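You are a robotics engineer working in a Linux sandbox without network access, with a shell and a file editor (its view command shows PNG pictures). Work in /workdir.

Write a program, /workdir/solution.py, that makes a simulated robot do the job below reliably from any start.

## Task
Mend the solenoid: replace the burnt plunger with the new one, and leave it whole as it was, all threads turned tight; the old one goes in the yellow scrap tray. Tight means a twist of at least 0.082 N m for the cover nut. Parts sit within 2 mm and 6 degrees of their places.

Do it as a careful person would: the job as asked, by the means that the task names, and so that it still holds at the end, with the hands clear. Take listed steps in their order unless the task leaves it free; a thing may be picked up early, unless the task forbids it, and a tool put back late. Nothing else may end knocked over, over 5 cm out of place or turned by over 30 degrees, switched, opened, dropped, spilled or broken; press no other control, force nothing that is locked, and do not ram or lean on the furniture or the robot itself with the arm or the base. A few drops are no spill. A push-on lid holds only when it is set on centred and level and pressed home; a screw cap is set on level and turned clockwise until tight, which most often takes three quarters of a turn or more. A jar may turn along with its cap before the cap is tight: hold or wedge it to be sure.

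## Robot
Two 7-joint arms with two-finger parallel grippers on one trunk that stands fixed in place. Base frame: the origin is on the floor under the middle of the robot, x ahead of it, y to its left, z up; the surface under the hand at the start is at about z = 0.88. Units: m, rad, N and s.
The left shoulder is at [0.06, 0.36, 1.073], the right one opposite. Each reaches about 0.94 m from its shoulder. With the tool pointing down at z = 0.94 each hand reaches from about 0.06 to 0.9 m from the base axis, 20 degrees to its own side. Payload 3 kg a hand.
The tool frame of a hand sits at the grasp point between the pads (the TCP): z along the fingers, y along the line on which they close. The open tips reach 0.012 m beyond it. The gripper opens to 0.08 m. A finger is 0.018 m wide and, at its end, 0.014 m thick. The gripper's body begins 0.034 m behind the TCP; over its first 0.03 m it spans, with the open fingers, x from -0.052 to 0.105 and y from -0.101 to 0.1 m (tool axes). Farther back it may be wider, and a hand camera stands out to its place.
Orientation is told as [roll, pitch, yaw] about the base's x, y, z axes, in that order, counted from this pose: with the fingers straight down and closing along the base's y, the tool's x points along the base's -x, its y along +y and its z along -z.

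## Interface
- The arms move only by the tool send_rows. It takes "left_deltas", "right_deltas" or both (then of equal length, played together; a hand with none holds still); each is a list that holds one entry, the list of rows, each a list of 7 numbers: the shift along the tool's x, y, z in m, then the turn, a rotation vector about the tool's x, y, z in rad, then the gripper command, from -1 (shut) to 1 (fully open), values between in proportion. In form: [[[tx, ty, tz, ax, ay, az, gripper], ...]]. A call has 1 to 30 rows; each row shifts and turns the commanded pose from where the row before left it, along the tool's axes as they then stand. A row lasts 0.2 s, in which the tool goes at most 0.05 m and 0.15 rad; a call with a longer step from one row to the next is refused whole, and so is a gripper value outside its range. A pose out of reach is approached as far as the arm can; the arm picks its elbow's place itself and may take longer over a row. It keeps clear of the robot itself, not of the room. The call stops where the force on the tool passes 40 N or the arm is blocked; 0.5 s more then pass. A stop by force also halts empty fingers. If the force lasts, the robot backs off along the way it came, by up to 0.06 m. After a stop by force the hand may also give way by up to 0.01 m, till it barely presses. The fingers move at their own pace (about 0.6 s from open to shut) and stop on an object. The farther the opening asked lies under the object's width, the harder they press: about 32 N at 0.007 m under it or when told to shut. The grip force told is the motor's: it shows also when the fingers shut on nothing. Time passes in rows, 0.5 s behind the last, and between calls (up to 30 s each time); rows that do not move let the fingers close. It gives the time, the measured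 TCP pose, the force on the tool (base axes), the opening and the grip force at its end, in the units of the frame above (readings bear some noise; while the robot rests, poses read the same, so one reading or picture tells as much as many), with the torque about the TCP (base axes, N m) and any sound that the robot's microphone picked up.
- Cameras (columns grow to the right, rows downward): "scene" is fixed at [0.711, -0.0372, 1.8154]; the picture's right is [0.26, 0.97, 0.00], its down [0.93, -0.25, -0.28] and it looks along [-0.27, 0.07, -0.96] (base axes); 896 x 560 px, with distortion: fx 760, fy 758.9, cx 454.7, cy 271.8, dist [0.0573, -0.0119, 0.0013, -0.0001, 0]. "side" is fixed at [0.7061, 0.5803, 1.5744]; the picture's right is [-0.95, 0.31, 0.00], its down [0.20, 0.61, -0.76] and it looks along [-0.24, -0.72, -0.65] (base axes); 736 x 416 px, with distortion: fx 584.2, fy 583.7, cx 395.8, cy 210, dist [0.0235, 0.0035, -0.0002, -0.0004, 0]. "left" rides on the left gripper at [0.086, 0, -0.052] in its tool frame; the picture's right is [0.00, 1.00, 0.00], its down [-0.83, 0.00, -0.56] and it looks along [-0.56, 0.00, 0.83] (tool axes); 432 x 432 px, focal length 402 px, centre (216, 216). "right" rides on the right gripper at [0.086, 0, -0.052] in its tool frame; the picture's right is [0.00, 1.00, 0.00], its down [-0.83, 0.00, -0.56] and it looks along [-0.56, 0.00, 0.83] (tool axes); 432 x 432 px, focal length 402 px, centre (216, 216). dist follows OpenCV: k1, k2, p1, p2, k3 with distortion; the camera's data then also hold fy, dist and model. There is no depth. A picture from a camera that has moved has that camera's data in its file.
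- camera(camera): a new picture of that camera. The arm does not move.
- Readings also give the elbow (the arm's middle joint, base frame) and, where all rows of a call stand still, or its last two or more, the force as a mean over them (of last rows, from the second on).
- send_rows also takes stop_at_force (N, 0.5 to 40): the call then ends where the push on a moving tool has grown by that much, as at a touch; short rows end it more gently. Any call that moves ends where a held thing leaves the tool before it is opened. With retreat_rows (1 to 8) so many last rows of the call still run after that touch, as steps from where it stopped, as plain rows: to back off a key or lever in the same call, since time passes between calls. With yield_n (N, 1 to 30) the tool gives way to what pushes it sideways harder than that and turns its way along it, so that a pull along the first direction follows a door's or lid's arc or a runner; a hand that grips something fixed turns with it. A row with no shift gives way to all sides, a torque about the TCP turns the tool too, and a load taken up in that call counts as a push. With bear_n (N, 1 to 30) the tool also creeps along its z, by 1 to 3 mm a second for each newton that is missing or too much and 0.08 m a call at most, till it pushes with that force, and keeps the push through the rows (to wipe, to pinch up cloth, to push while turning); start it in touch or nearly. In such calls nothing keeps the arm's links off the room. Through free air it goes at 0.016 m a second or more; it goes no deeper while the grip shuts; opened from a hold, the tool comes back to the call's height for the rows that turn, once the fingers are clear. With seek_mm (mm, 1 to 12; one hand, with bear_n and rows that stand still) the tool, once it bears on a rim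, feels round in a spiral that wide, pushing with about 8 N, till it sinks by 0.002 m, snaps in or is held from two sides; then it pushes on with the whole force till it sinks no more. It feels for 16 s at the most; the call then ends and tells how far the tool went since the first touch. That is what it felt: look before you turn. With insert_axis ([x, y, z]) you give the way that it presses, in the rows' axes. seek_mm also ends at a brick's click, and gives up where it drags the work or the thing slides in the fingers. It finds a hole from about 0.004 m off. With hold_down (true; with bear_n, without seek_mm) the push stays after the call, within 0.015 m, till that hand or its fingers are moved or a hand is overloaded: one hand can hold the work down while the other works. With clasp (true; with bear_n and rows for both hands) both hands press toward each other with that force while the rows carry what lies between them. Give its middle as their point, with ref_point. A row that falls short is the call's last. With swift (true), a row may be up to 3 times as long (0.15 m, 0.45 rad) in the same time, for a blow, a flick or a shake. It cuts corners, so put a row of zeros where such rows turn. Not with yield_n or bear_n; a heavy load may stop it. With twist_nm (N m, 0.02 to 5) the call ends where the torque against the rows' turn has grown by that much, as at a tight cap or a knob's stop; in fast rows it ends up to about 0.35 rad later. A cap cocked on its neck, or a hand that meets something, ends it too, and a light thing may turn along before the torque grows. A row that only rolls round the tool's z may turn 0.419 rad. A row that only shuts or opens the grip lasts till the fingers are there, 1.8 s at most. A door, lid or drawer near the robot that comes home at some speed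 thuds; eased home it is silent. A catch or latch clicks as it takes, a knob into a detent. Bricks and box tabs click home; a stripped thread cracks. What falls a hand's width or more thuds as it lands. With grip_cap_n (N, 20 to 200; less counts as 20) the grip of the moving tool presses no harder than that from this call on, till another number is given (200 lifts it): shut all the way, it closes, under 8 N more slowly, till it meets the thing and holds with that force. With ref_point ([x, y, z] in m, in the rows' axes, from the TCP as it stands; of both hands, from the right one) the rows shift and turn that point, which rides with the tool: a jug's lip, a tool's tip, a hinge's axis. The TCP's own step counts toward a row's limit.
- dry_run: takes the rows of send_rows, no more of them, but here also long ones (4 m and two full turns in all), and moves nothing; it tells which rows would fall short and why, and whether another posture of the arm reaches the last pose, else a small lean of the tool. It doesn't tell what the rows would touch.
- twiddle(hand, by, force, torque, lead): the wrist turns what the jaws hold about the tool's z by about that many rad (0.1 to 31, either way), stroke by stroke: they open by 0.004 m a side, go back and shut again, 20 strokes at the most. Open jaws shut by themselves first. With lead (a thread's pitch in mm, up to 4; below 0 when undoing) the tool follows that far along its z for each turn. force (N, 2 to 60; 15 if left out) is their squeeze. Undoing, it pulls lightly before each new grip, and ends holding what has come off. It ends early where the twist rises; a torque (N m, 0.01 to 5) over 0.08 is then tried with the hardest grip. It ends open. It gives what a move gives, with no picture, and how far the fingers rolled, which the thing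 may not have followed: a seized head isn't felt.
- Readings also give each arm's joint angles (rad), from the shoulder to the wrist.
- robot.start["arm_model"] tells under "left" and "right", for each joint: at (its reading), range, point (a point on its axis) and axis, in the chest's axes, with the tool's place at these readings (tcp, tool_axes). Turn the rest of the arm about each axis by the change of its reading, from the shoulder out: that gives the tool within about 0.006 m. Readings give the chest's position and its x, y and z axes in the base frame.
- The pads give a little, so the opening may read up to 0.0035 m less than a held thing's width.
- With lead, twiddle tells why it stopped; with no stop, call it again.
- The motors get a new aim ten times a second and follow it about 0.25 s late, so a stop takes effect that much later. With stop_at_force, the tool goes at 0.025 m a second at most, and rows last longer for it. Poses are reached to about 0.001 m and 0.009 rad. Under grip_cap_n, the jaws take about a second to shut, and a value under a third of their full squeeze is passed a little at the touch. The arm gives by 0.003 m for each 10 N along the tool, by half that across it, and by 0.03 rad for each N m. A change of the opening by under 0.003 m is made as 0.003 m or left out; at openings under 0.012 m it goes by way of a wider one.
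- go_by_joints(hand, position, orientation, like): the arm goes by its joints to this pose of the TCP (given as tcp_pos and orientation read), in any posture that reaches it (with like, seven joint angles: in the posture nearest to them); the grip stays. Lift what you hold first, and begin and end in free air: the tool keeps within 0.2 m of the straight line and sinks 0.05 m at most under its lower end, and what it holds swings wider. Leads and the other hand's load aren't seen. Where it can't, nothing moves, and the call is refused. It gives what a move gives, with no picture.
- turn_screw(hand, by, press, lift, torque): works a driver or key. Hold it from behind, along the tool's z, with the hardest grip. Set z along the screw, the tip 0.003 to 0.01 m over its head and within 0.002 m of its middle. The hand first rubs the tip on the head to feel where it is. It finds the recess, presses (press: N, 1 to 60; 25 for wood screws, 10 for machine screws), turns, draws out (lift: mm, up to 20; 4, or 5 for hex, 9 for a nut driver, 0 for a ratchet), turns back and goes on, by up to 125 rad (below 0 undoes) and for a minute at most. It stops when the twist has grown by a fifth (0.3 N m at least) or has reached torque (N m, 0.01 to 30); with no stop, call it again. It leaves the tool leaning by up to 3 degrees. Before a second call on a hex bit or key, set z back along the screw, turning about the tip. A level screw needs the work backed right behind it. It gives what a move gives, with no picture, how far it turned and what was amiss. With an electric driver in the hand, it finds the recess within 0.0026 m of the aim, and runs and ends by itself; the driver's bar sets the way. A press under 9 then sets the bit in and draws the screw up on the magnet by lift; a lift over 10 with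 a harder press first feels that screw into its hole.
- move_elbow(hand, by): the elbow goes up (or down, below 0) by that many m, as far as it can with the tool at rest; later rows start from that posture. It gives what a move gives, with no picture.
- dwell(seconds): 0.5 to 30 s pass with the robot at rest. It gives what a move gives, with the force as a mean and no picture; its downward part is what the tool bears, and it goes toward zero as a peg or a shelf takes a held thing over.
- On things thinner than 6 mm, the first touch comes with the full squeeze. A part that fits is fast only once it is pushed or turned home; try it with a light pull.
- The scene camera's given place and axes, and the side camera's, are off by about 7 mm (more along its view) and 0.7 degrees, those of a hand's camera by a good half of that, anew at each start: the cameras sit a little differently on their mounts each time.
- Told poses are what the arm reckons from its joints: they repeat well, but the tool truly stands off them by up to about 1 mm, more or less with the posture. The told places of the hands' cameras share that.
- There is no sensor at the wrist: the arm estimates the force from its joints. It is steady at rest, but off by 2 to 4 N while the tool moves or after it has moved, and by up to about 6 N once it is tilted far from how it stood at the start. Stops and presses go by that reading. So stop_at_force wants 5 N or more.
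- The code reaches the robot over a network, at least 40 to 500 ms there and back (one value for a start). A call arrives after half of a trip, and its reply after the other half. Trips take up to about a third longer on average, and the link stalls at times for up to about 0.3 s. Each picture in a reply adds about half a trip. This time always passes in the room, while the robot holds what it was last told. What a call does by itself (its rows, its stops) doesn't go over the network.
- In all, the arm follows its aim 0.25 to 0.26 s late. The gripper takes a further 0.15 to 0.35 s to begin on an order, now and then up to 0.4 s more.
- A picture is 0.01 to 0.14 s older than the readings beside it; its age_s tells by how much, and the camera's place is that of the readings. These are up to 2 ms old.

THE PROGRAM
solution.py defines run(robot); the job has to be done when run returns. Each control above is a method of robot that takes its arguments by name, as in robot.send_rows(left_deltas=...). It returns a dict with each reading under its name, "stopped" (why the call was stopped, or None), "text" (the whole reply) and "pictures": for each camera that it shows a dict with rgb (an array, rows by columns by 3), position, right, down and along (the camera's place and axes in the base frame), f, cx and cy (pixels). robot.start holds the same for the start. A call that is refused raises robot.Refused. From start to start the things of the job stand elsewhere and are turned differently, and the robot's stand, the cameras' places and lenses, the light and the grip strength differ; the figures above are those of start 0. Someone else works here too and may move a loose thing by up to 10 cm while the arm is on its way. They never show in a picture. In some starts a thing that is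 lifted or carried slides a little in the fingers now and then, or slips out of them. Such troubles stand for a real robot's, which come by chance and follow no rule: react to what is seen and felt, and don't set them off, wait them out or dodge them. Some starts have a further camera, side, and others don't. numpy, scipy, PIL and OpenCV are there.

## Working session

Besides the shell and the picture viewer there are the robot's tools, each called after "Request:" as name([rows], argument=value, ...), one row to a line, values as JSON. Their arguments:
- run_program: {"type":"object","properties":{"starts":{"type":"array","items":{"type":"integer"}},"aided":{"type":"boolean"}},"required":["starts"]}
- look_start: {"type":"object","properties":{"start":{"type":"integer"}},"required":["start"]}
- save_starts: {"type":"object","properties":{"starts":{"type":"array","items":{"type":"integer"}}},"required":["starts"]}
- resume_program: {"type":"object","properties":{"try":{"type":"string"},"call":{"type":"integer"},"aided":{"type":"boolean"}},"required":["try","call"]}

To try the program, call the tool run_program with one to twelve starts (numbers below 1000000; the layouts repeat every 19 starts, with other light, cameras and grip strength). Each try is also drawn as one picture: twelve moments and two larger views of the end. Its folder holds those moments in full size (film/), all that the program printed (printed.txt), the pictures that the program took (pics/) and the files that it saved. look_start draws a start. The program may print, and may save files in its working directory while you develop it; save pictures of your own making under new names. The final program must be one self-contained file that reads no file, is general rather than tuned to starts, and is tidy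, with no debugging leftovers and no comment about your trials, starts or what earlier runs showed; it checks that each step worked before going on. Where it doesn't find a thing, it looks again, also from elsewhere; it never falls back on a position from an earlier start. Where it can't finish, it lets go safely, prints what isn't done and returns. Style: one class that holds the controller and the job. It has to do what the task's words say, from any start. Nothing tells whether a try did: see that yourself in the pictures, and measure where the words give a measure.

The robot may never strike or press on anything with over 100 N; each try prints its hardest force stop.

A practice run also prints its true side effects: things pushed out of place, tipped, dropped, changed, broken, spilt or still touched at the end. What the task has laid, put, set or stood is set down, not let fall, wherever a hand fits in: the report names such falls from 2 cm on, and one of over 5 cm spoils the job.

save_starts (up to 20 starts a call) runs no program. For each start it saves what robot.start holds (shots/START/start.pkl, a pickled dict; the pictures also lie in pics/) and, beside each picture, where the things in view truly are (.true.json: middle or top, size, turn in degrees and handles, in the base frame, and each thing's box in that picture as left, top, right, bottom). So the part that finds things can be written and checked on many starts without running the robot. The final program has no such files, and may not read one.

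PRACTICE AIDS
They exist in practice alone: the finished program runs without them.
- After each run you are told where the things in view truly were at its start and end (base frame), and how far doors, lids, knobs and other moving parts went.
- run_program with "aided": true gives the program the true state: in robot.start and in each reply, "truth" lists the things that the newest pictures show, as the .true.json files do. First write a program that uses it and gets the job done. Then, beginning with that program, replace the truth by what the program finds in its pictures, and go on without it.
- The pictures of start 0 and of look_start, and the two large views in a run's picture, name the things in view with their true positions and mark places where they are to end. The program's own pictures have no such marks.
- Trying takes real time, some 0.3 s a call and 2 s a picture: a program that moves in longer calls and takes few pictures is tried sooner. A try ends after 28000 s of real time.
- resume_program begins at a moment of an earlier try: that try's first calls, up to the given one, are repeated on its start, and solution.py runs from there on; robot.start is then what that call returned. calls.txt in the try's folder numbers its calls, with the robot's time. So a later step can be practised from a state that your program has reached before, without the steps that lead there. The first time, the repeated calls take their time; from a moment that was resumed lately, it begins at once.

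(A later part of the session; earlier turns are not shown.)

```bash
cd /workdir; cat src/e_job.py
```

```text
# ---------------------------------------------------------------- the robot

SHOULDER = np.array([0.06, 0.36, 0.0])      # the left one, from the chest
WRIST_REACH = 0.695
ROLL_MIDDLE, ROLL_SPAN = -0.8, 2.55         # the hand's yaws, counted from the way the arm points
PARKING = {'left': (0.40, 0.45, 1.25), 'right': (0.45, -0.40, 1.40)}
UNDERSIDE = np.array([[x, y, -0.034] for x in np.arange(-0.06, 0.121, 0.01) for y in np.arange(-0.11, 0.111, 0.01)
                      if x < 0.055 or abs(y) < 0.045])
CRUISE = 0.16           # height of the TCP over the table between places
ABOVE_SEAL = 0.0915     # lowest height at which the fingers open without catching the seal
TOUCH = 6.0             # N
SHUT, NUT_OPENING = 0.0, 0.019
STROKE = TURN / 6       # the dome leaves the fingers room for a sixth of a turn
THREAD_STROKES, PITCH = 36, 1 * MM
TIGHT = 0.12            # N m
TRIES = 6
PROBES = [(0, 0), (1, 0), (-1, 0), (0.5, 0.9), (-0.5, -0.9), (0.5, -0.9), (-0.5, 0.9), (0, 0), (2, 0), (-2, 0),
          (1.5, 0.9), (-1.5, -0.9), (1.5, -0.9), (-1.5, 0.9), (0, 1.8), (0, -1.8)]


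class Setback(Exception):
    """An attempt went wrong in a way that another may put right."""


class Failure(Exception):
    """A step can't be done."""


def rows_through(pose, goals, opening):
    rows = []
    for goal in goals:
        step = relative(pose, goal)
        shift, turn = np.round(step.t, 4), np.round(rotation_vector(step.R), 4)
        pose = compose(pose, frame(shift, rotation(turn)))
        rows.append(row(opening, shift, turn))
    return rows


def row(opening, shift=(0, 0, 0), turn=(0, 0, 0)):
    return [float(value) for value in (*shift, *turn, np.clip(opening / 0.04 - 1, -1, 1))]


def thing(kind):
    """pose is where it stands on the table (None while it is in the solenoid or in the hand)."""
    return Record(kind=kind, pose=None, spot=None, yaw=None, lost_at=None)


class SolenoidRepair:
    """Does the whole job with the left hand and its camera; the right hand keeps out of the way."""

    def __init__(self, robot):
        self.robot, self.readings = robot, robot.start
        self.shoulder = robot.start['chest position'] + SHOULDER
        self.mount = relative(self.tool(), camera_pose(robot.start['pictures']['left']))
        self.opening = self.readings['left_finger_gap']
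        self.table = 0.88
        self.map = self.held = self.side = None
        self.solenoid, self.tray, self.cover, self.shield, self.burnt, self.new = map(thing, (CLOSED, TRAY, COVER, SHIELD, BURNT, NEW))
        self.nuts = [thing(NUT) for _ in STUDS]

    # ------------------------------------------------------------ moving

    def tool(self, hand='left'):
        axes = Rotation.from_euler('xyz', self.readings[hand + '_orientation']).as_matrix() @ tool_axes(0.0)
        return frame(self.readings[hand + '_tcp_pos'], axes)

    def azimuth(self, point):
        return bearing(point - self.shoulder)

    def attitude(self):
        """The hand's yaw, counted as far round as the wrist has rolled, and its lean."""
        tool = self.tool()
        rough = self.azimuth(tool.t) + self.readings['left_joint angles'][6]
        yaw = rough + wrap(bearing(tool.R[:, 1]) - np.pi / 2 - rough)
        return yaw, rotation_vector(tool_axes(yaw).T @ tool.R)[1]

    def reaches(self, position, yaw, lean=0.0, roll=0.0):
        """Whether the arm gets to this pose with so much roll to spare either way."""
        along = tool_axes(yaw, lean)[:, 2]
        arm = position - 0.21 * along - self.shoulder
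        across = arm - (arm @ along) * along
        return (np.linalg.norm(arm - 0.088 * across / np.linalg.norm(across)) < WRIST_REACH
                and abs(yaw - self.azimuth(position) - ROLL_MIDDLE) + roll < ROLL_SPAN)

    def send(self, rows, **options):
        """Plays the rows; tells whether they ran to their end. Only a stop that was asked for is no setback."""
        for first in range(0, len(rows), 30):
            self.readings = self.robot.send_rows(left_deltas=[rows[first:first + 30]], **options)
            if self.held and self.readings['left_finger_gap'] < self.held.kind.width - 3 * MM:
                raise Setback(f'the {self.held.kind.name} slipped out of the fingers')
            stopped = self.readings['stopped']
            if stopped and not (options and 'as much as was asked' in stopped):
                raise Setback(stopped)
            if stopped:
                return False
        return True

    def move(self, position, yaw, lean=0.0, step=0.04, **options):
        """Goes straight there. The way is reckoned from the measured pose, so each move mends the last one's error."""
        start = self.tool()
        here, there = np.r_[start.t, self.attitude()], np.r_[position, yaw, lean]
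        count = int(max(np.linalg.norm((there - here)[:3]) / step, np.linalg.norm((there - here)[3:]) / 0.13)) + 1
        goals = [frame(stage[:3], tool_axes(*stage[3:])) for stage in np.linspace(here, there, count + 1)[1:]]
        return self.send(rows_through(start, goals, self.opening), **options)

    def rise(self, height, step=0.02, **options):
        start = self.tool()
        heights = np.linspace(0, height, int(abs(height) / step) + 2)[1:]
        return self.send(rows_through(start, [frame(start.t + z * UP, start.R) for z in heights], self.opening), **options)

    def grip(self, opening):
        self.opening = opening
        self.send([row(opening)])

    def cruising_height(self):
        return self.table + max(CRUISE, 0.115 + self.held.pose.t[2] if self.held else 0.0)

    def travel(self, position, yaw, lean=0.0, opening=None):
        """Goes over everything on the table to the position, or to cruising height above it."""
        height = self.cruising_height()
        if self.tool().t[2] < height - 0.01:
            self.rise(height - self.tool().t[2])
        self.opening = self.opening if opening is None else opening
        self.move(at_height(position, max(height, position[2])), yaw, lean)

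    def park(self):
        self.travel(np.array(PARKING['left']), 0.0)

    def park_right_hand(self):
        start = self.tool('right')
        goals = [frame(point, start.R) for point in np.linspace(start.t, PARKING['right'], 16)[1:]]
        self.readings = self.robot.send_rows(right_deltas=[rows_through(start, goals, self.readings['right_finger_gap'])])

    # ------------------------------------------------------------ choosing places and attitudes

    def crowding(self, position, yaw, lean=0.0):
        """The share of the gripper's underside that may dip into something at this pose."""
        points = outward(frame(position, tool_axes(yaw, lean)), UNDERSIDE)
        heights = map_value(self.map.heights, self.map.corner, points[None])[0]
        for tall, radius, height in ((self.solenoid, 0.055, 0.1), (self.new, 0.025, 0.07)):
            if tall.pose:
                heights[apart(points, tall.pose.t) < radius] = height
        return (points[:, 2] < self.table + heights).mean()

    def choose_attitude(self, position, yaws, liked, leans=(0.0,), swing=0.0):
        """Of these yaws and leans the one within reach that has most room, and else is nearest to upright and liked."""
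        options = [(yaw + turns * TURN, lean) for yaw in wrap(np.array(yaws)) for turns in (-1, 0, 1) for lean in leans]
        options = [(yaw, lean) for yaw, lean in options if self.reaches(position, yaw, lean, swing)
                   and self.reaches(at_height(position, self.table + CRUISE), yaw, lean)]
        if not options:
            raise Failure('it is out of reach')
        return min(options, key=lambda option: 100 * max(self.crowding(position, option[0] + side * swing, option[1]) for side in (-1, 1))
                   + 30 * abs(option[1]) + abs(wrap(option[0] - liked)))

    def spot_is_free(self, item, spot, squeeze=1.0):
        others = [(self.solenoid.pose, 0.06), (self.tray.pose, 0.075)]
        for other in (self.cover, self.shield, self.new, *self.nuts):
            others += [(other.pose or other.spot, other.kind.room)] if other is not item and (other.pose or other.spot) else []
        grasp = spot.t + item.kind.grip * UP
        return (all(apart(spot.t, pose.t) > squeeze * (item.kind.room + room) for pose, room in others)
                and self.reaches(at_height(spot.t, self.table + 0.19), spot.yaw) and self.reaches(grasp, spot.yaw)
                and self.crowding(grasp, spot.yaw) == 0)

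    def choose_spot(self, item):
        """Keeps a patch of bare table near the solenoid for the item, with a yaw at which the gripper fits there."""
        if item.spot and self.spot_is_free(item, item.spot, 0.85):
            return
        cells, room = self.map.cells[::5, ::5].reshape(-1, 3), self.map.room[::5, ::5].ravel()
        cost = apart(cells, self.solenoid.pose.t) - 2 * np.minimum(room, item.kind.room + 0.03)
        for squeeze in (1.0, 0.85):
            usable = np.flatnonzero((room > squeeze * (item.kind.room + 0.01)) & (apart(cells, self.shoulder) > 0.36))
            for cell in cells[usable[np.argsort(cost[usable])]]:
                for turn in (0.0, -0.5, 0.5, -1.0, 1.0):
                    item.spot = Record(t=cell, yaw=self.azimuth(cell) + turn)
                    if self.spot_is_free(item, item.spot, squeeze):
                        return
        raise Failure(f'there is no room on the table for the {item.kind.name}')

    # ------------------------------------------------------------ looking

    def look(self):
        tool = self.tool()
        picture = self.robot.camera(camera='left')['pictures']['left']
        return make_view(picture, compose(tool, self.mount), tool, self.readings['left_finger_gap'])

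    def look_at(self, point, distance, turn=0.0, lean=0.0):
        """Looks at the point from this far, as nearly from the side asked for as the arm's reach allows."""
        for share in np.linspace(0, 1, 11):
            yaw = self.azimuth(point) + turn * (1 - share)
            tilt = lean - 0.6 * share
            axes = tool_axes(yaw, tilt)
            position = point - axes @ (self.mount.t + distance * self.mount.R[:, 2])
            if self.reaches(position, yaw, tilt):
                break
        self.travel(position, yaw, tilt)
        if position[2] < self.cruising_height() - 0.005:
            self.move(position, yaw, tilt)
        return self.look()

    def look_from_above(self):
        self.park()
        picture = self.robot.camera(camera='scene')['pictures']['scene']
        return make_view(picture, camera_pose(picture))

    def hidden(self):
        return [hull(self.held.kind, self.carried())] if self.held else []

    def see(self, item, view):
        """Updates the item's pose if the view shows it about where it was; tells whether it does."""
        if item.kind is NUT:
            top, quality = nut_near(view, item.pose.t + NUT.centre * UP, 0.008)
            fit = upright(top - NUT.centre * UP, nut_yaw(view, top)) if quality > 0.72 else None
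            self.trace('see nut', quality, fit and (fit.t - item.pose.t) * 1e3)  # dev
        else:
            fit = track(view, item.kind, item.pose, self.hidden())
            self.trace('see', item.kind.name, fit and fit.quality, fit and (fit.t - item.pose.t) * 1e3)  # dev
        item.pose = fit or item.pose
        return fit is not None

    def sightings(self, item, view, near):
        if item.kind is not NUT:
            return [fit for fit in find_part(view, item.kind, self.table, self.hidden())
                    if fit.quality > (GOOD_FIT if view.tool else 0.4) and apart(fit.t, self.shoulder) < 1.1]
        taken = [(nut.pose, 0.012) for nut in self.nuts if nut is not item] + [(self.solenoid.pose, 0.06), (self.cover.pose, 0.048)]
        return [nut for nut in find_nuts(view, self.table, near, 0.14) if nut.quality > 0.78
                and all(apart(nut.t, pose.t) > room for pose, room in taken if pose)]

    def search_views(self, near, overhead):
        """Views of the table, ever farther from a place, each with the point at its middle."""
        if near is not None:
            for distance, turn in ((0.24, 0.0), (0.32, -1.2)):
                yield self.look_at(near, distance, turn, 0.3), near
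        if overhead:
            yield self.look_from_above(), None
        points = [at_height(self.shoulder[:2] + radius * heading(angle), self.table)
                  for radius in (0.5, 0.72) for angle in np.arange(-1.0, 0.6, 0.17 / radius)]
        for point in points if near is None else sorted(points, key=lambda point: apart(point, near)):
            yield self.look_at(point, 0.34, 0.0, 0.3), point

    def search(self, item, near=None):
        """Finds an item that isn't where it was last seen."""
        near = item.pose.t if item.pose else near
        self.trace('SEARCH', item.kind.name, near)  # dev
        for view, middle in self.search_views(near, item.kind is not NUT):
            for fit in self.sightings(item, view, middle):
                item.pose = counted_on(fit, item.pose or fit, item.kind)
                return
        raise Failure(f'the {item.kind.name} is nowhere to be seen')

    def approach(self, item, plan, opening=None):
        """Goes above the item until it is seen at rest. plan gives the hand's position, yaw and lean from its pose."""
        for _ in range(2 * TRIES):
            before = item.pose
            self.travel(*plan(before), opening)
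            if not self.see(item, self.look()):
                self.search(item)
            elif apart(item.pose.t, before.t) < 0.008:
                return plan(item.pose)
        raise Failure(f'the {item.kind.name} is not seen twice in one place')

    # ------------------------------------------------------------ getting ready

    def prepare(self):
        self.park_right_hand()
        view = self.look_from_above()
        for item in (self.solenoid, self.tray, self.new):
            item.pose = next(iter(self.sightings(item, view, None)), None)
        for item in (self.solenoid, self.tray, self.new):
            if not item.pose:
                self.search(item)
        self.attempt(self.calibrate)
        self.survey()
        for item in (self.cover, self.shield, *self.nuts):
            self.choose_spot(item)

    def calibrate(self):
        """Finds how the camera truly sits on the hand, and the table's height, from views round the solenoid."""
        views = []
        for distance, turn, lean, opening in ((0.26, 0.0, 0.0, 0.052), (0.2, 0.0, -0.3, 0.019), (0.15, 1.4, 0.0, 0.052),
                                              (0.15, 0.0, 0.0, 0.019), (0.15, -1.5, 0.0, 0.052), (0.15, -3.0, 0.0, 0.019)):
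            self.grip(opening)
            views.append(self.look_at(self.solenoid.pose.t + 0.08 * UP, distance, turn, lean))
            if len(views) == 2:
                self.mount = mount_by_fingers(views, self.mount)
                views[1].camera = compose(views[1].tool, self.mount)
            if len(views) <= 2:
< truncated lines 288-372 >
... is no longer under the hand')
        yaw += wrap(yaw_of(item.pose) + np.pi - yaw, kind.period) if kind.period else 0.0
        grasp = at_height(item.pose.t, grasp[2])
        self.move(grasp + 0.022 * UP, yaw, lean, 0.01)
        if self.lower(grasp, yaw, lean) > 0.002:
            raise Setback(f'the fingers met something above the {kind.name}')
        self.take_hold(item, item.pose)
        self.held.mark = self.held_part(self.look())
        self.trace('held', kind.name, 'by far view', self.held.pose.t * 1e3, 'close', self.held.mark.t * 1e3, self.held.mark.quality, self.readings['left_finger_gap'])  # dev
        if kind is not NUT and self.held.mark.quality > GOOD_FIT:
            self.held.pose = self.held.mark
        self.rise(0.025, 0.008)

    def held_part(self, view):
        """How the held part appears to sit in the fingers, if it stands as it did."""
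        kind, pose = self.held.kind, self.carried()
        if kind is NUT:
            top, quality = nut_near(view, pose.t + NUT.centre * UP, 0.004)
            fit = frame(top - NUT.centre * UP, pose.R)
        else:
            fit = refine(view, kind.model, pose, standing_slack(kind, 0.001), (8, 4, 3, 2))
            quality = fit.quality
        seen = relative(view.tool, fit)
        seen.quality = quality
        return seen

    def check_hold(self, view):
        seen = self.held_part(view)
        change = relative(self.held.mark, seen)
        self.trace('hold', change.t * 1e3, np.degrees(yaw_of(change)), seen.quality)  # dev
        if np.linalg.norm(change.t) > 0.9 * MM or abs(yaw_of(change)) > 0.02 or seen.quality < 0.6 * self.held.mark.quality:
            raise Setback(f'the {self.held.kind.name} slid in the fingers')

    def set_down(self, foot, yaw, lean):
        """Lowers the held part until it stands at this place, lets go and draws back; gives where it stands."""
        position = self.hand_position(foot, yaw, lean)
        if self.lower(position + 0.012 * UP, yaw, lean) > 0.006 or self.lower(position - 0.004 * UP, yaw, lean, 0.002) > 0.016:
            raise Setback(f'something is in the way of the {self.held.kind.name}')
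        pose, width = self.carried(), self.held.kind.width
        self.trace('set down', self.held.kind.name, (pose.t - foot) * 1e3)  # dev
        self.held = None
        self.grip(width + 0.012)
        self.rise(0.055, 0.015)
        return upright(at_height(pose.t, foot[2]), yaw_of(pose))

    def lay_down(self):
        """Stands the held part on its spot and makes sure that it is there."""
        item, lean = self.held.item, self.held.lean
        self.choose_spot(item)
        item.yaw = item.spot.yaw
        self.travel(self.hand_position(item.spot.t, item.yaw, lean), item.yaw, lean)
        item.pose = self.set_down(item.spot.t, item.yaw, lean)
        if item.kind is not BURNT and not self.see(item, self.look()):
            self.search(item)

    # ------------------------------------------------------------ at the solenoid

    def on_solenoid(self, height, stud=None):
        return outward(self.solenoid.pose, at_height(np.zeros(2) if stud is None else STUDS[stud] * MM, height))

    def work_yaw(self):
        return self.side + wrap(yaw_of(self.solenoid.pose) - self.side, STROKE)

    def approach_solenoid(self, stud=None, turn=0.0, opening=None):
        """Goes above a stud with the fingers beside the dome, or above the middle with them between the studs."""
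        def plan(pose):
            place, yaw = self.on_solenoid(0.095, stud), yaw_of(pose) + np.pi
            if stud is None:
                liked = self.azimuth(place) if self.solenoid.yaw is None else self.solenoid.yaw
                self.side = self.solenoid.yaw = self.choose_attitude(place, yaw + np.arange(3) * TURN / 3, liked)[0]
            else:
                yaw += stud * TURN / 3
                self.side = self.choose_attitude(place, [yaw, yaw + np.pi], yaw, swing=STROKE / 2)[0]
            return place, self.side + turn, 0.0

        self.move(at_height(self.approach(self.solenoid, plan, opening)[0], self.cruising_height()), self.side + turn)

    def watch_solenoid(self):
        """Follows the solenoid's small shifts from close by."""
        view, before = self.look(), self.solenoid.pose
        if not self.see(self.solenoid, view) or apart(self.solenoid.pose.t, before.t) > 0.006:
            raise Setback('the solenoid is not where it was')
        return view

    def reach_into(self, height, opening, stud=None, turn=0.0):
        """Brings the open fingers down round a part of the solenoid; gives how far above that height they stopped."""
        self.approach_solenoid(stud, turn, opening)
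        self.lower(self.on_solenoid(0.125, stud), self.work_yaw() + turn)
        self.watch_solenoid()
        self.move(self.on_solenoid(0.112, stud), self.work_yaw() + turn, step=0.01)
        return self.lower(self.on_solenoid(height, stud), self.work_yaw() + turn, step=0.003)

    def take_out(self, item, height, opening):
        """Lifts the cover, the shield or a plunger out of the solenoid."""
        short = self.reach_into(height, opening)
        self.trace('take out', item.kind.name, short * 1e3, self.tool().t[2] - self.table)  # dev
        self.take_hold(item, upright(self.on_solenoid(item.kind.home), yaw_of(self.solenoid.pose)))
        self.lift_off()

    def lift_off(self):
        kind = self.held.kind
        if not self.rise(kind.mouth - kind.home + 0.004, 0.004, stop_at_force=12):
            raise Setback(f'the {kind.name} is caught')

    def seat(self, view, stud):
        """Where the held part has to go, by the studs: the seal and the cover have some play on them."""
        closed = self.solenoid.kind is CLOSED
        model = (unmeasured(SEAL_MODEL + (cover_model(77, False) if closed else []))
                 + stud_model(80 if closed else 77, [stud] if closed else range(3)))
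        slack = np.array([0.5 * MM, 0.5 * MM, 1e-5, 1e-5, 1e-5, 1e-5 if closed else 0.012])
        fit = refine(view, model, self.solenoid.pose, slack, (4, 3, 2), self.hidden())
        self.trace('studs', (fit.t - self.solenoid.pose.t) @ view.tool.R * 1e3, np.degrees(yaw_of(relative(self.solenoid.pose, fit))), len(fit.matches[0]))  # dev
        return upright(outward(fit, at_height(np.zeros(2) if stud is None else STUDS[stud] * MM, 0.0)), yaw_of(fit))

    def insert(self, stud=None, turn=0.0):
        """Slips the held part into its place with light, straight tries round the spot where it ought to enter."""
        kind = self.held.kind
        self.approach_solenoid(stud, turn)
        yaw = self.work_yaw() + turn
        goal = max(kind.home - 0.003, ABOVE_SEAL - self.held.pose.t[2])
        for number, probe in enumerate(PROBES):
            if number % 4 == 0:
                self.move(self.hand_position(self.on_solenoid(0.108, stud), yaw, 0.0), yaw, step=0.015)
                view = self.watch_solenoid()
                self.check_hold(view)
                seat = self.seat(view, stud)
                if kind is COVER:
                    yaw = self.attitude()[0] + wrap(yaw_of(seat) - yaw_of(self.carried()), kind.period)
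            aim = seat.t + upright(seat.t, yaw).R @ at_height(probe, 0.0) * (0.7 * MM if kind is NUT else 1.2 * MM)
            for height in (0.007, 0.004, 0.002):
                self.lower(self.hand_position(aim + (kind.mouth + height) * UP, yaw, 0.0), yaw)
            off = (self.carried().t - seat.t) @ self.tool().R * 1e3  # dev
            self.lower(self.hand_position(aim + goal * UP, yaw, 0.0), yaw, step=0.0015)
            self.trace('PECK', kind.name, number, off[:2], 'z', round((self.carried().t[2] - seat.t[2]) * 1e3, 1))  # dev
            if self.carried().t[2] < seat.t[2] + max(goal, kind.home) + 0.003:
                return
            self.rise(0.004)
        raise Setback(f'the {kind.name} does not go in')

    def put_in(self, item):
        """Fits the new plunger, the shield or the cover."""
        self.fetch(item)
        self.insert()
        self.held = None
        self.grip(item.kind.width + 0.007)
        self.rise(0.045, 0.01)
        self.solenoid.kind = CLOSED if item is self.cover else OPEN
        if not self.is_home(item):
            raise Setback(f'the {item.kind.name} does not sit in its place')

    def fetch(self, item):
        """Picks the item up with the hand upright; one that is too far for that is brought nearer first."""
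        if not item.pose:
            self.search(item, item.lost_at)
        self.pick_up(item)
        if self.held.lean:
            self.lay_down()
            self.pick_up(item)

    def is_home(self, item):
        view = self.watch_solenoid()
        home = upright(self.on_solenoid(item.kind.home), yaw_of(self.solenoid.pose))
        around = [Record(**{**vars(solid), 'z': solid.z - item.kind.home}) for solid in unmeasured(OPEN.model)]
        fit = refine(view, item.kind.model + around, home, standing_slack(item.kind), (8, 4, 3, 2))
        self.trace('home', item.kind.name, (fit.t - home.t) * 1e3, fit.quality)  # dev
        return fit.quality > 0.3 and np.linalg.norm(fit.t - home.t) < 2.5 * MM

    # ------------------------------------------------------------ the nuts

    def strokes(self, stud, count, way, raised):
        """Turns the nut clockwise (way 1) or back (-1), from so many strokes above its seat; gives where it ends."""
        roll = (0, 0, way * STROKE / 3)
        stroke = [row(SHUT)] + 3 * [row(SHUT, turn=roll)] + [row(NUT_OPENING)] + 3 * [row(NUT_OPENING, turn=np.negative(roll))]
        for done in range(0, count, 7):
            self.centre_on(stud, way, raised)
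            self.send(min(count - done, 7) * stroke)
            raised -= way * min(count - done, 7)
            self.watch_solenoid()
        return raised

    def grip_height(self, raised):
        return NUT.home + NUT.grip + (np.clip(raised, 0, THREAD_STROKES) - THREAD_STROKES) * PITCH / 6

    def centre_on(self, stud, way, raised):
        self.move(self.on_solenoid(self.grip_height(raised), stud), self.work_yaw() + way * STROKE / 2, step=0.01)

    def nut_is_loose(self):
        """Pulls lightly on the nut: the hand rises only if it comes along."""
        self.grip(SHUT)
        before = self.tool().t[2]
        self.rise(2 * MM)
        self.send([row(SHUT)])
        self.trace('pull', (self.tool().t[2] - before) * 1e3, self.readings['left_finger_gap'])  # dev
        loose = self.tool().t[2] - before > 1.2 * MM
        self.rise(-2 * MM)
        return loose

    def remove_nut(self, stud):
        nut = self.nuts[stud]
        if self.reach_into(self.grip_height(0), NUT_OPENING, stud) > 0.002:
            raise Setback('the fingers met something above the nut')
        self.grip(SHUT)
        self.send(3 * [row(SHUT, turn=(0, 0, -STROKE / 6))])
        self.grip(NUT_OPENING)
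        raised = self.strokes(stud, THREAD_STROKES + 1, -1, 0)
        for _ in range(TRIES):
            self.centre_on(stud, -1, raised)
            if self.nut_is_loose():
                break
            self.grip(NUT_OPENING)
            raised = self.strokes(stud, 3, -1, raised)
        else:
            raise Setback('the nut does not come off')
        self.take_hold(nut, upright(self.on_solenoid(NUT.home, stud), self.attitude()[0]))
        self.lift_off()
        self.lay_down()

    def twist(self, angle, torque):
        """Turns the nut on by up to this angle; tells whether the torque was reached."""
        self.grip(SHUT)
        self.readings = self.robot.twiddle(hand='left', by=angle, force=30, torque=torque, lead=PITCH / MM)
        self.opening = NUT_OPENING
        self.trace('twist', torque, round(np.degrees(self.attitude()[0] - self.nuts_yaw), 1), self.readings['text'].split('chest axes')[1].split('\n')[1:])  # dev
        return 'rose to the torque' in self.readings['text']

    def fit_nut(self, stud):
        self.fetch(self.nuts[stud])
        self.insert(stud, STROKE / 2)
        self.send([row(SHUT, (0, 0, 0.5 * MM))] + 8 * [row(SHUT, turn=(0, 0, STROKE / 8))])
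        self.held = None
        self.grip(NUT_OPENING)
        raised = self.strokes(stud, THREAD_STROKES - 3, 1, THREAD_STROKES - 1)
        for _ in range(THREAD_STROKES):
            self.centre_on(stud, 1, raised)
            self.nuts_yaw = self.work_yaw()  # dev
            if self.twist(STROKE, TIGHT):
                break
            raised -= 1
        else:
            raise Failure('the nut does not draw tight')
        self.look()  # dev
        self.twist(0.25, 1.4 * TIGHT)
        self.rise(0.03, 0.01)
        self.watch_solenoid()

    # ------------------------------------------------------------ the job

    def remove_cover(self):
        self.take_out(self.cover, COVER.home + COVER.grip, 0.054)
        self.solenoid.kind = OPEN
        self.lay_down()

    def remove_shield(self):
        self.take_out(self.shield, 0.0885, 0.025)
        self.lay_down()

    def scrap_plunger(self):
        self.take_out(self.burnt, 0.084, 0.0155)

        def plan(pose):
            foot = pose.t + 0.004 * UP - 0.015 * at_height(heading(self.azimuth(pose.t)), 0.0)
            liked = self.azimuth(foot)
            yaw, lean = self.choose_attitude(foot + BURNT.grip * UP, liked + np.arange(-3, 4) * 0.3, liked, (0.0, -0.1, -0.2))
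            return self.hand_position(foot, yaw, lean), yaw, lean

        position, yaw, lean = self.approach(self.tray, plan)
        self.move(at_height(position, self.tool().t[2]), yaw, lean)
        self.set_down(position + tool_axes(yaw, lean) @ self.held.pose.t, yaw, lean)
        self.look()  # dev

    def steps(self):
        studs = range(len(STUDS))
        return ([(f'take off cover nut {stud + 1}', self.remove_nut, stud) for stud in studs]
                + [('take off the cover', self.remove_cover), ('take out the arc shield', self.remove_shield),
                   ('put the burnt plunger in the scrap tray', self.scrap_plunger)]
                + [(f'fit the {item.kind.name}', self.put_in, item) for item in (self.new, self.shield, self.cover)]
                + [(f'screw on cover nut {stud + 1}', self.fit_nut, stud) for stud in studs])

    def mend(self):
        steps = [('find the parts', self.prepare)] + self.steps()
        try:
            while steps:
                self.trace('STEP', steps[0][0])  # dev
                self.attempt(*steps[0][1:])
                steps.pop(0)
            print('The solenoid is mended.')
        except (Failure, Setback, self.robot.Refused) as reason:
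            print(f'Giving up: {reason}. Not done: ' + '; '.join(step[0] for step in steps) + '.')
            self.trace('FAIL', reason)  # dev
        self.leave()

    def leave(self):
        try:
            self.draw_clear()
            self.park()
        except (Failure, Setback, self.robot.Refused) as reason:
            print(f'The hand stays where it is: {reason}.')


def run(robot):
    SolenoidRepair(robot).mend()
```

```bash
cd /workdir; sed -n 284,376p src/e_job.py; cat dev/hooks.py build.py
```

```text
            if len(views) == 2:
                self.mount = mount_by_fingers(views, self.mount)
                views[1].camera = compose(views[1].tool, self.mount)
            if len(views) <= 2:
                seen = self.sightings(self.solenoid, views[-1], None)
                self.solenoid.pose = seen[0] if seen else self.solenoid.pose
        for _ in range(2):
            for view in views:
                view.camera = compose(view.tool, self.mount)
            fits = [line_up(view, CLOSED, self.solenoid.pose) for view in views]
            self.trace('calib', [fit and round(fit.quality, 2) for fit in fits])  # dev
            if not all(fit and fit.quality > GOOD_FIT and apart(fit.t, fits[0].t) < 0.006 for fit in fits):
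                self.search(self.solenoid)
                raise Setback('the views of the solenoid disagree')
            self.mount, self.solenoid.pose = mount_by_solenoid(views, fits, self.mount)
        self.table = self.solenoid.pose.t[2]
        self.tray.pose.t[2] = self.new.pose.t[2] = self.table
        self.trace('table', self.table, 'mount', self.mount.t * 1e3)  # dev

    def survey(self):
        """Maps the table on a zigzag from the tray to well past the solenoid."""
        self.grip(0.08)
        angles = [self.azimuth(item.pose.t) for item in (self.solenoid, self.tray, self.new)]
        radius = np.clip(apart(self.solenoid.pose.t, self.shoulder) + 0.03, 0.55, 0.66)
        sweep = np.arange(min(angles) - 0.1, max(angles[0] + 0.65, max(angles) + 0.1), 0.07 / radius)
        points = [self.shoulder[:2] + (radius + 0.035 * (-1) ** number) * heading(angle) for number, angle in enumerate(sweep)]
        views = [self.look_at(at_height(point, self.table), 0.38, 0.0, 0.3) for point in points]
        self.map = map_table(views, self.table, np.mean(points, 0))

    # ------------------------------------------------------------ handling parts

    def attempt(self, action, *arguments):
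        """Tries an action until it works; after a setback the hand draws clear, and lays down what it still holds."""
        for _ in range(TRIES):
            try:
                return action(*arguments)
            except Setback as setback:
                print(f'Trying again: {setback}')
                self.trace('SETBACK', setback)  # dev
                self.draw_clear()
        raise Failure('it went wrong at every try')

    def draw_clear(self):
        if self.held and self.readings['left_finger_gap'] < self.held.kind.width - 3 * MM:
            self.held.item.lost_at, self.held = at_height(self.tool().t, self.table), None
        self.rise(max(self.cruising_height() - self.tool().t[2], 0.0), 0.01)
        if self.held:
            self.lay_down()

    def carried(self):
        return compose(self.tool(), self.held.pose)

    def hand_position(self, foot, yaw, lean):
        """Where the TCP has to be for the held part's foot to be at this place."""
        return foot - tool_axes(yaw, lean) @ self.held.pose.t

    def take_hold(self, item, pose):
        """Shuts the fingers on the item, which stands at this pose; they draw it to their middle."""
        self.grip(SHUT)
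        if abs(self.readings['left_finger_gap'] - item.kind.width) > 2.5 * MM:
            raise Setback(f'the fingers missed the {item.kind.name}')
        pose = relative(self.tool(), pose)
        pose.t[1] = 0.0
        self.held = Record(item=item, kind=item.kind, pose=pose, lean=round(self.attitude()[1], 1), mark=None)
        item.pose = None

    def lower(self, position, yaw, lean=0.0, step=0.005):
        """Goes down there until the hand feels something; gives how far above the place it ended."""
        for _ in range(3):
            before = self.tool().t[2]
            if self.move(position, yaw, lean, step, stop_at_force=TOUCH) or self.tool().t[2] < position[2] + 0.008:
                break
            if before - self.tool().t[2] < 2 * MM:
                break
        return self.tool().t[2] - position[2]

    def pick_up(self, item):
        """Takes the item from the table, and measures how it sits in the fingers."""
        kind = item.kind

        def plan(pose):
            grasp = at_height(pose.t, self.table + kind.grip)
            liked = self.azimuth(grasp) if item.yaw is None else item.yaw
            yaws = np.arange(0, TURN, kind.period or TURN / 24) + (yaw_of(pose) + np.pi if kind.period else liked)
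            return grasp, *self.choose_attitude(grasp, yaws, liked, (0.0, -0.2, -0.3, -0.4, -0.5))

        grasp, yaw, lean = self.approach(item, plan, kind.width + 0.012)
        if self.lower(grasp + 0.045 * UP, yaw, lean) > 0.003 or not self.see(item, self.look()) or apart(item.pose.t, grasp) > 0.004:
            raise Setback(f'the {kind.name} is no longer under the hand')
        yaw += wrap(yaw_of(item.pose) + np.pi - yaw, kind.period) if kind.period else 0.0
        grasp = at_height(item.pose.t, grasp[2])
        self.move(grasp + 0.022 * UP, yaw, lean, 0.01)
        if self.lower(grasp, yaw, lean) > 0.002:


import pickle, traceback
np.set_printoptions(precision=2, suppress=True, linewidth=200)
class Spy:
    def __init__(s, robot): s.r = robot; s.start = robot.start; s.Refused = robot.Refused; s.log = []; s.last = robot.start; s.owner = None; s.n = 0; s.tag = ''; s.out = open('trace.txt', 'w')
    def __getattr__(s, name):
        def call(**kw):
            o = getattr(s.r, name)(**kw); s.n += 1
            if 'left_tcp_pos' in o: s.last = o
            for l in o['text'].split('\n'):
                if 'ound' in l and 'round' not in l: s.say('SOUND', l[:120])
            if o.get('stopped') and 'as much as' not in o['stopped'] and name != 'twiddle': s.say('STOP', o['stopped'][:130])
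            if name == 'camera':
                c = kw['camera']; pic = dict(o['pictures'][c]); pic['rgb'] = cv2.imencode('.png', pic['rgb'])[1]
                s.log.append(dict(tag=s.tag, cam=c, pic=pic, truth=o.get('truth'), call=s.n, mount=(s.owner.mount.t, s.owner.mount.R), read={k: v for k, v in s.last.items() if k not in ('pictures', 'text', 'truth', 'arm_model')}))
            return o
        return call
    def say(s, *a): print('%4.0f c%d p%d' % (s.last['time'], s.n, len(s.log) - 1), *[round(x, 4) if isinstance(x, float) else x for x in a], file=s.out, flush=True)
class Dev(SolenoidRepair):
    def trace(s, *a):
        if a[0] == 'STEP': s.robot.tag = a[1]
        s.robot.say(*[float(x) if isinstance(x, np.floating) else x for x in a])
def run(robot):
    spy = Spy(robot); job = spy.owner = Dev(spy)
    try: job.mend()
    finally:
        m = job.map
        pickle.dump(spy.log, open('log.pkl', 'wb'))
        pickle.dump(dict(map=m and dict(corner=m.corner, room=np.float16(m.room), heights=np.float16(m.heights)), table=job.table, spots=[(i.kind.name, i.spot.t, i.spot.yaw) for i in (job.cover, job.shield, job.new, *job.nuts) if i.spot]), open('state.pkl', 'wb'))
import sys,glob,re
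src=''.join(open(f).read() for f in sorted(glob.glob('/workdir/src/*.py')))
if len(sys.argv)>1 and sys.argv[1]=='final':
    src=''.join(l for l in src.splitlines(True) if not l.rstrip().endswith('# dev'))
else:
    src+=open('/workdir/dev/hooks.py').read()+''.join(open(f).read() for f in sys.argv[1:])
open('/workdir/solution.py','w').write(src); compile(src,'solution.py','exec'); print(src.count('\n'),'lines')
```

```bash
cd /workdir; cat src/a_geom.py src/b_parts.py src/c_vision.py
```

```text
"""Mend a solenoid: take it apart, swap its burnt plunger for the new one, and screw it together again."""
from types import SimpleNamespace as Record

import cv2
import numpy as np
from scipy.optimize import least_squares
from scipy.spatial.transform import Rotation

MM = 1e-3
TURN = 2 * np.pi
UP = np.array([0.0, 0.0, 1.0])


# ---------------------------------------------------------------- geometry

def wrap(angle, period=TURN):
    return (angle + period / 2) % period - period / 2


def heading(angle):
    return np.stack([np.cos(angle), np.sin(angle)], -1)


def bearing(vector):
    return np.arctan2(vector[1], vector[0])


def rotation(vector):
    return Rotation.from_rotvec(vector).as_matrix()


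def rotation_vector(matrix):
    return Rotation.from_matrix(matrix).as_rotvec()


def at_height(xy, z):
    xy = np.asarray(xy, float)[..., :2]
    return np.concatenate([xy, np.broadcast_to(z, xy.shape[:-1])[..., None]], -1)


def apart(a, b):
    return np.linalg.norm(np.asarray(a)[..., :2] - np.asarray(b)[..., :2], axis=-1)


def frame(origin, axes=np.eye(3)):
    return Record(t=np.array(origin, float), R=np.array(axes, float))


def upright(origin, yaw=0.0):
    return frame(origin, rotation(yaw * UP))


def outward(pose, points):
    """From the coordinates of a pose to those of its parent."""
    return points @ pose.R.T + pose.t


def inward(pose, points):
    return (points - pose.t) @ pose.R


def compose(a, b):
    return frame(outward(a, b.t), a.R @ b.R)


def relative(a, b):
    return frame(inward(a, b.t), a.R.T @ b.R)


def yaw_of(pose):
    return bearing(pose.R[:, 0])


def tilt_of(pose):
    return np.arccos(np.clip(pose.R[2, 2], -1, 1))


def tool_axes(yaw, lean=0.0):
    """Fingers down, turned by yaw, then leaning about the closing line (above 0 the camera swings overhead)."""
    return rotation(yaw * UP) @ np.diag([-1.0, 1.0, -1.0]) @ rotation([0, lean, 0])


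# ---------------------------------------------------------------- the parts, as stacks of prisms (sizes in mm)

STUDS = 38.45 * heading(np.arange(3) * TURN / 3)


def circle(radius, centre=(0, 0)):
    return radius * heading(np.linspace(0, TURN, int(np.clip(4 * radius, 20, 72)), endpoint=False)) + centre


def evenly(loop, count):
    length = np.r_[0, np.cumsum(apart(loop[1:], loop[:-1]))]
    marks = np.linspace(0, length[-1], count, endpoint=False)
    return np.c_[np.interp(marks, length, loop[:, 0]), np.interp(marks, length, loop[:, 1])]


def lugged(radius, tip, taper):
    """A disc with a tapered lug round each stud."""
    angles, flanks = np.linspace(0, TURN, 1441), np.radians(np.linspace(taper - 90, 90 - taper, 61))
    slant = np.maximum(np.cos(wrap(angles, TURN / 3)[:, None] - flanks), 1e-6)
    lug = ((STUDS[0, 0] * np.cos(flanks) + tip) / slant).min(1)
    return evenly(np.maximum(radius, lug)[:, None] * heading(angles), 150)


def oblong(length, width, corner=6):
    directions = heading(np.linspace(0.01, TURN + 0.01, 41))
    return evenly(corner * directions + np.sign(directions) * [length / 2 - corner, width / 2 - corner], 120)


def prism(colour, bottom, top, outline, *holes, measured=True):
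    return Record(colour=colour, z=np.array([bottom, top]) * MM, measured=measured and colour != 'grey',
                  loops=[outline * MM] + [hole[::-1] * MM for hole in holes])


def unmeasured(model):
    return [Record(**{**vars(solid), 'measured': False}) for solid in model]


def cover_model(z, holes):
    return [prism('gold', z, z + 3, lugged(31.3, 7.7, 18.6), *[circle(3.5, stud) for stud in STUDS if holes]),
            prism('gold', z + 3, z + 15, circle(22.5)), prism('gold', z + 15, z + 18, circle(19.8))]


def plunger_model(colour):
    return [prism('grey', 0, 36.8, circle(10)), prism(colour, 36.8, 40, circle(18.6)),
            prism('steel', 40, 41.1, circle(8.75)), prism('grey', 41.1, 62, circle(6))]


def stud_model(z, bare):
    """The three studs above a face at height z; those that aren't bare may carry a nut."""
    model = []
    for number, stud in enumerate(STUDS):
        if number in bare:
            model += [prism('grey', z, z + 3, circle(3.6, stud)), prism('steel', z + 3, 92.2, circle(3.1, stud)),
                      prism('steel', 92.2, 94.1, circle(2.1, stud))]
        else:
            model.append(prism('grey', z, 94, circle(7.2, stud)))
    return model


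def part(name, colour, model, period=None, **sizes):
    """A kind of thing. Its origin is the middle of its foot, and period the turn after which it looks the same.

    centre: height of the patch by which it is spotted     grip: height of the TCP when it is picked up
    width: the fingers' gap on it                          room: radius of bare table that it and the fingers need
    home: height of its foot in the solenoid               mouth: height of its foot as it enters
    """
    return Record(name=name, colour=colour, model=model, period=period, **{key: size * MM for key, size in sizes.items()})


SEAL_MODEL = [prism('grey', 40, 72, lugged(31.5, 7.5, 20), circle(24)),
              prism('blue', 72, 77, lugged(33.35, 7.85, 21.6), circle(23.6))]
PLUNGER_SIZES = dict(centre=40, grip=64, width=11, room=35, home=20, mouth=41)
OPEN = part('solenoid', 'blue', SEAL_MODEL + unmeasured(stud_model(77, range(3))), TURN / 3, centre=75)
CLOSED = part('solenoid', 'gold', SEAL_MODEL + cover_model(77, False) + stud_model(80, ()), TURN / 3, centre=85)
TRAY = part('scrap tray', 'yellow', [prism('yellow', 0, 27, oblong(115, 90))], np.pi, centre=14)
NUT = part('cover nut', None, [prism('grey', 0, 11, circle(7))], TURN / 6,
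           centre=10, grip=15.5, width=11.5, room=28, home=86, mouth=94)
COVER = part('cover', 'gold', cover_model(0, True), TURN / 3, centre=7, grip=17.5, width=43.3, room=50, home=77, mouth=94)
SHIELD = part('arc shield', 'red', [prism('red', 0, 1.2, circle(20.9)), prism('red', 1.2, 18.7, circle(9.3))],
              centre=5, grip=22, width=17.8, room=34, home=61, mouth=82)
BURNT = part('burnt plunger', None, plunger_model('grey'), **PLUNGER_SIZES)
NEW = part('new plunger', 'orange', plunger_model('orange'), **PLUNGER_SIZES)

# ---------------------------------------------------------------- pictures

# hue, hue tolerance, least saturation, and a mix of R, G, B that is zero on any grey
COLOURS = {'blue': (220, 20, 0.45, (-1, 0, 1)), 'gold': (48, 12, 0.35, (0.5, 0.5, -1)),
           'red': (356, 14, 0.5, (1, -0.5, -0.5)), 'orange': (23, 10, 0.45, (1, 0, -1)),
           'yellow': (52, 10, 0.65, (0.5, 0.5, -1))}


def camera_pose(picture):
    axes = np.c_[picture['right'], picture['down'], picture['along']]
    return frame(picture['position'], Rotation.from_matrix(axes).as_matrix())


def make_view(picture, camera, tool=None, gap=0.0):
    """A picture made ready for measuring: no distortion, greys balanced, with the camera's pose."""
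    f, cx, cy, rgb = picture['f'], picture['cx'] - 0.5, picture['cy'] - 0.5, picture['rgb']
    if picture.get('dist') is not None:
        lens = np.array([[f, 0, cx], [0, picture.get('fy', f), cy], [0, 0, 1]])
        rgb = cv2.undistort(rgb, lens, np.float64(picture['dist']), None, np.array([[f, 0, cx], [0, f, cy], [0, 0, 1]]))
    image = np.float32(rgb)
    some = image[::4, ::4].reshape(-1, 3)
    greys = some[(some.min(1) > 30) & (some.max(1) < 235) & (some.min(1) > 0.7 * some.max(1))]
    if len(greys) > 200:
        image /= np.median(greys / greys.mean(1, keepdims=True), 0)
    image = cv2.GaussianBlur(image, (0, 0), 0.7)
    return Record(image=image, grey=image.mean(2), hsv=cv2.split(cv2.cvtColor(image / 255, cv2.COLOR_RGB2HSV)), maps={},
                  f=f, centre=np.array([cx, cy]), size=np.array(rgb.shape[1::-1]), camera=camera, tool=tool, gap=gap)


def colour_maps(view, colour):
    """How surely each pixel has this colour, and how strongly."""
    if colour not in view.maps:
        hue, tolerance, saturation, mix = COLOURS[colour]
        h, s, v = view.hsv
        sure = (np.clip((tolerance - np.abs(wrap(h - hue, 360))) / 4 + 0.5, 0, 1)
                * np.clip((s - saturation) / 0.15 + 0.5, 0, 1) * np.clip((v - 0.08) / 0.06, 0, 1))
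        view.maps[colour] = np.float32(sure), view.image @ np.float32(mix)
    return view.maps[colour]


def project(view, points):
    local = inward(view.camera, points)
    return view.f * local[..., :2] / np.maximum(local[..., 2:], 1e-3) + view.centre


def unproject(view, pixels, z):
    ray = at_height((pixels - view.centre) / view.f, 1.0) @ view.camera.R.T
    return view.camera.t + ray * (z - view.camera.t[2]) / np.minimum(ray[..., 2:], -1e-3)


def inside(view, pixels, margin=5):
    return ((pixels > margin) & (pixels < view.size - 1 - margin)).all(-1)


def sample(image, pixels):
    grid = np.float32(pixels).reshape(len(pixels), -1, 2)
    values = cv2.remap(image, grid, None, cv2.INTER_LINEAR, borderMode=cv2.BORDER_REPLICATE)
    return values.reshape(pixels.shape[:-1])


def finger_hulls(view):
    if view.tool is None:
        return []
    outline = ((-1, 13), (15.5, 13), (-1, -30), (20, -8), (40, -30))
    return [outward(view.tool, np.array([[x * MM, side * (view.gap / 2 + y * MM), z * MM]
                                         for x in (-9.5, 9.5) for y, z in outline])) for side in (-1, 1)]


def paint(view, hulls, canvas, value):
    for hull in hulls:
        cv2.fillConvexPoly(canvas, cv2.convexHull(np.int32(np.clip(project(view, hull), -9e3, 9e3))), value)
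    return canvas


def image_normals(view, points, tangents, normals):
    pixels = project(view, points)
    along = project(view, points + 1e-4 * tangents) - pixels
    across = along[:, ::-1] * [1, -1] / (np.linalg.norm(along, axis=1, keepdims=True) + 1e-9)
    side = ((project(view, points + 1e-4 * normals) - pixels) * across).sum(1, keepdims=True)
    return pixels, across * np.sign(side)


def silhouette(solid, eye):
    """Points of a prism's outline as seen from eye, with their tangents and outward normals."""
    near, far = solid.z[::-1] if eye[2] > np.mean(solid.z) else solid.z
    points, tangents, normals = [], [], []
    for number, loop in enumerate(solid.loops):
        tangent = at_height(np.roll(loop, -1, 0) - np.roll(loop, 1, 0), 0.0)
        tangent /= np.linalg.norm(tangent, axis=1, keepdims=True)
        normal = np.cross(tangent, UP)
        facing = ((eye[:2] - loop) * normal[:, :2]).sum(1) > 0
        points.append(at_height(loop, np.where(facing, far, near)))
        tangents.append(tangent)
        normals.append(normal)
        heights = np.arange(solid.z[0] + MM, solid.z[1] - MM, 1.2 * MM)
        for i in np.flatnonzero(facing != np.roll(facing, 1)) if number == 0 else []:
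            points.append(at_height(np.tile(loop[i], (len(heights), 1)), heights))
            tangents.append(np.tile(UP, (len(heights), 1)))
            normals.append(np.tile(normal[i], (len(heights), 1)))
    return np.vstack(points), np.vstack(tangents), np.vstack(normals)


def model_edges(view, model, pose, hidden=()):
    """The model's visible colour edges, by colour: their points, pixels and normals (pointing off the colour)."""
    eye = inward(pose, view.camera.t)
    model = sorted(model, key=lambda s: (s.z[0] * np.sign(eye[2]), -apart(s.loops[0].mean(0), eye)))
    ids = np.zeros(view.grey.shape, np.uint8)
    for number, solid in enumerate(model, 1):
        low, high = ([np.int32(16 * np.clip(project(view, outward(pose, at_height(loop, z))), -2e3, 2e3))
                      for loop in solid.loops] for z in solid.z)
        for a, b in zip(low, high):
            for wall in np.stack([a, np.roll(a, 1, 0), np.roll(b, 1, 0), b], 1):
                cv2.fillConvexPoly(ids, wall, number, cv2.LINE_8, 4)
        cv2.fillPoly(ids, high if eye[2] > solid.z[0] else low, number, cv2.LINE_8, 4)
    paint(view, [*hidden, *finger_hulls(view)], ids, 255)
    colours = np.array(['none'] + [solid.colour for solid in model] + ['none'] * (255 - len(model)))
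    groups = {}
    for number, solid in enumerate(model, 1):
        if not solid.measured:
            continue
        points, tangents, normals = silhouette(solid, eye)
        pixels, across = image_normals(view, outward(pose, points), tangents @ pose.R.T, normals @ pose.R.T)
        own, near, far = (ids[tuple(np.clip(np.int32(pixels + step * across + 0.5), 0, view.size - 1).T[::-1])]
                          for step in (-1.5, 1.7, 3.5))
        free = inside(view, pixels) & (own == number) & (near < number) & (far < number)
        for colour in COLOURS:
            if colour == solid.colour:
                keep, sign = free & (colours[near] != colour) & (colours[far] != colour), 1
            else:
                keep, sign = free & (colours[near] == colour) & (colours[far] == colour) & (solid.colour == 'steel'), -1
            if keep.any():
                groups.setdefault(colour, []).append(np.c_[points, pixels, sign * across][keep])
    return {colour: np.split(np.vstack(rows), [3, 5], axis=1) for colour, rows in groups.items()}


def strongest_step(slope, weight, offsets):
    """Per row, the offset of the peak of slope that weight favours, and whether there is one."""
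    rows, last = np.arange(len(slope)), slope.shape[1] - 2
    best = np.clip((slope * weight).argmax(1), 1, last)
    found = (slope * weight)[rows, best] > 4
    for _ in range(2):
        best = np.clip(best + (slope[rows, best + 1] > slope[rows, best]) - (slope[rows, best - 1] > slope[rows, best]), 1, last)
    a, b, c = (slope[rows, best + step] for step in (-1, 0, 1))
    return offsets[best] + 0.25 * np.clip((a - c) / np.minimum(a - 2 * b + c, -1e-6), -1, 1), found & (b >= a) & (b >= c)


def match_edges(view, edges, reach):
    """Seeks each model edge within reach pixels; gives the points, pixels and normals of those found."""
    offsets = np.arange(-reach - 2, reach + 2.1, 0.5)
    rows = [np.zeros((0, 7))]
    for colour, (points, pixels, normals) in edges.items():
        sure, strength = (sample(m, pixels[:, None] + offsets[:, None] * normals[:, None]) for m in colour_maps(view, colour))
        weight = sure[:, :-8] * (1.15 - sure[:, 8:]) * np.exp(-0.5 * (offsets[4:-4] / (reach + 1)) ** 2)
        shift, found = strongest_step(strength[:, 2:-6] - strength[:, 6:-2], weight, offsets[4:-4])
        rows.append(np.c_[points, pixels + shift[:, None] * normals, normals][found])
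    return np.split(np.vstack(rows), [3, 5], axis=1)


def misfit(view, pose, matches):
    points, pixels, normals = matches
    return ((pixels - project(view, outward(pose, points))) * normals).sum(1)


def refine(view, model, guess, slack, reaches=(6, 3, 2, 2), hidden=(), start=None):
    """Fits the model's edges to the picture. slack is how far the pose may stray from guess (x, y, z, then turns).

    The pose comes back with its quality, the share of the visible edge points that lie on an edge in the picture.
    """
    pose, stiffness = start or guess, 1 / np.square(slack)
    for reach in reaches:
        edges = model_edges(view, model, pose, hidden)
        matches = points, _, normals = match_edges(view, edges, reach)
        for _ in range(3):
            world = outward(pose, points)
            local = inward(view.camera, world)
            slope = (view.f / local[:, 2:] * np.c_[normals, -(normals * local[:, :2]).sum(1) / local[:, 2]]) @ view.camera.R.T
            jacobian = np.c_[slope, np.cross(world - pose.t, slope)]
            error = misfit(view, pose, matches)
            weighted = jacobian.T / (1 + (error / (0.35 * reach)) ** 2) ** 2
            strayed = np.r_[pose.t - guess.t, rotation_vector(pose.R @ guess.R.T)]
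            step = np.linalg.solve(weighted @ jacobian + np.diag(stiffness), weighted @ error - stiffness * strayed)
            pose = frame(pose.t + step[:3], rotation(step[3:]) @ pose.R)
    visible = sum(len(group[0]) for group in edges.values())
    pose.quality = (np.abs(misfit(view, pose, matches)) < 1.2).sum() / max(visible, 40)
    pose.matches = matches
    return pose
```

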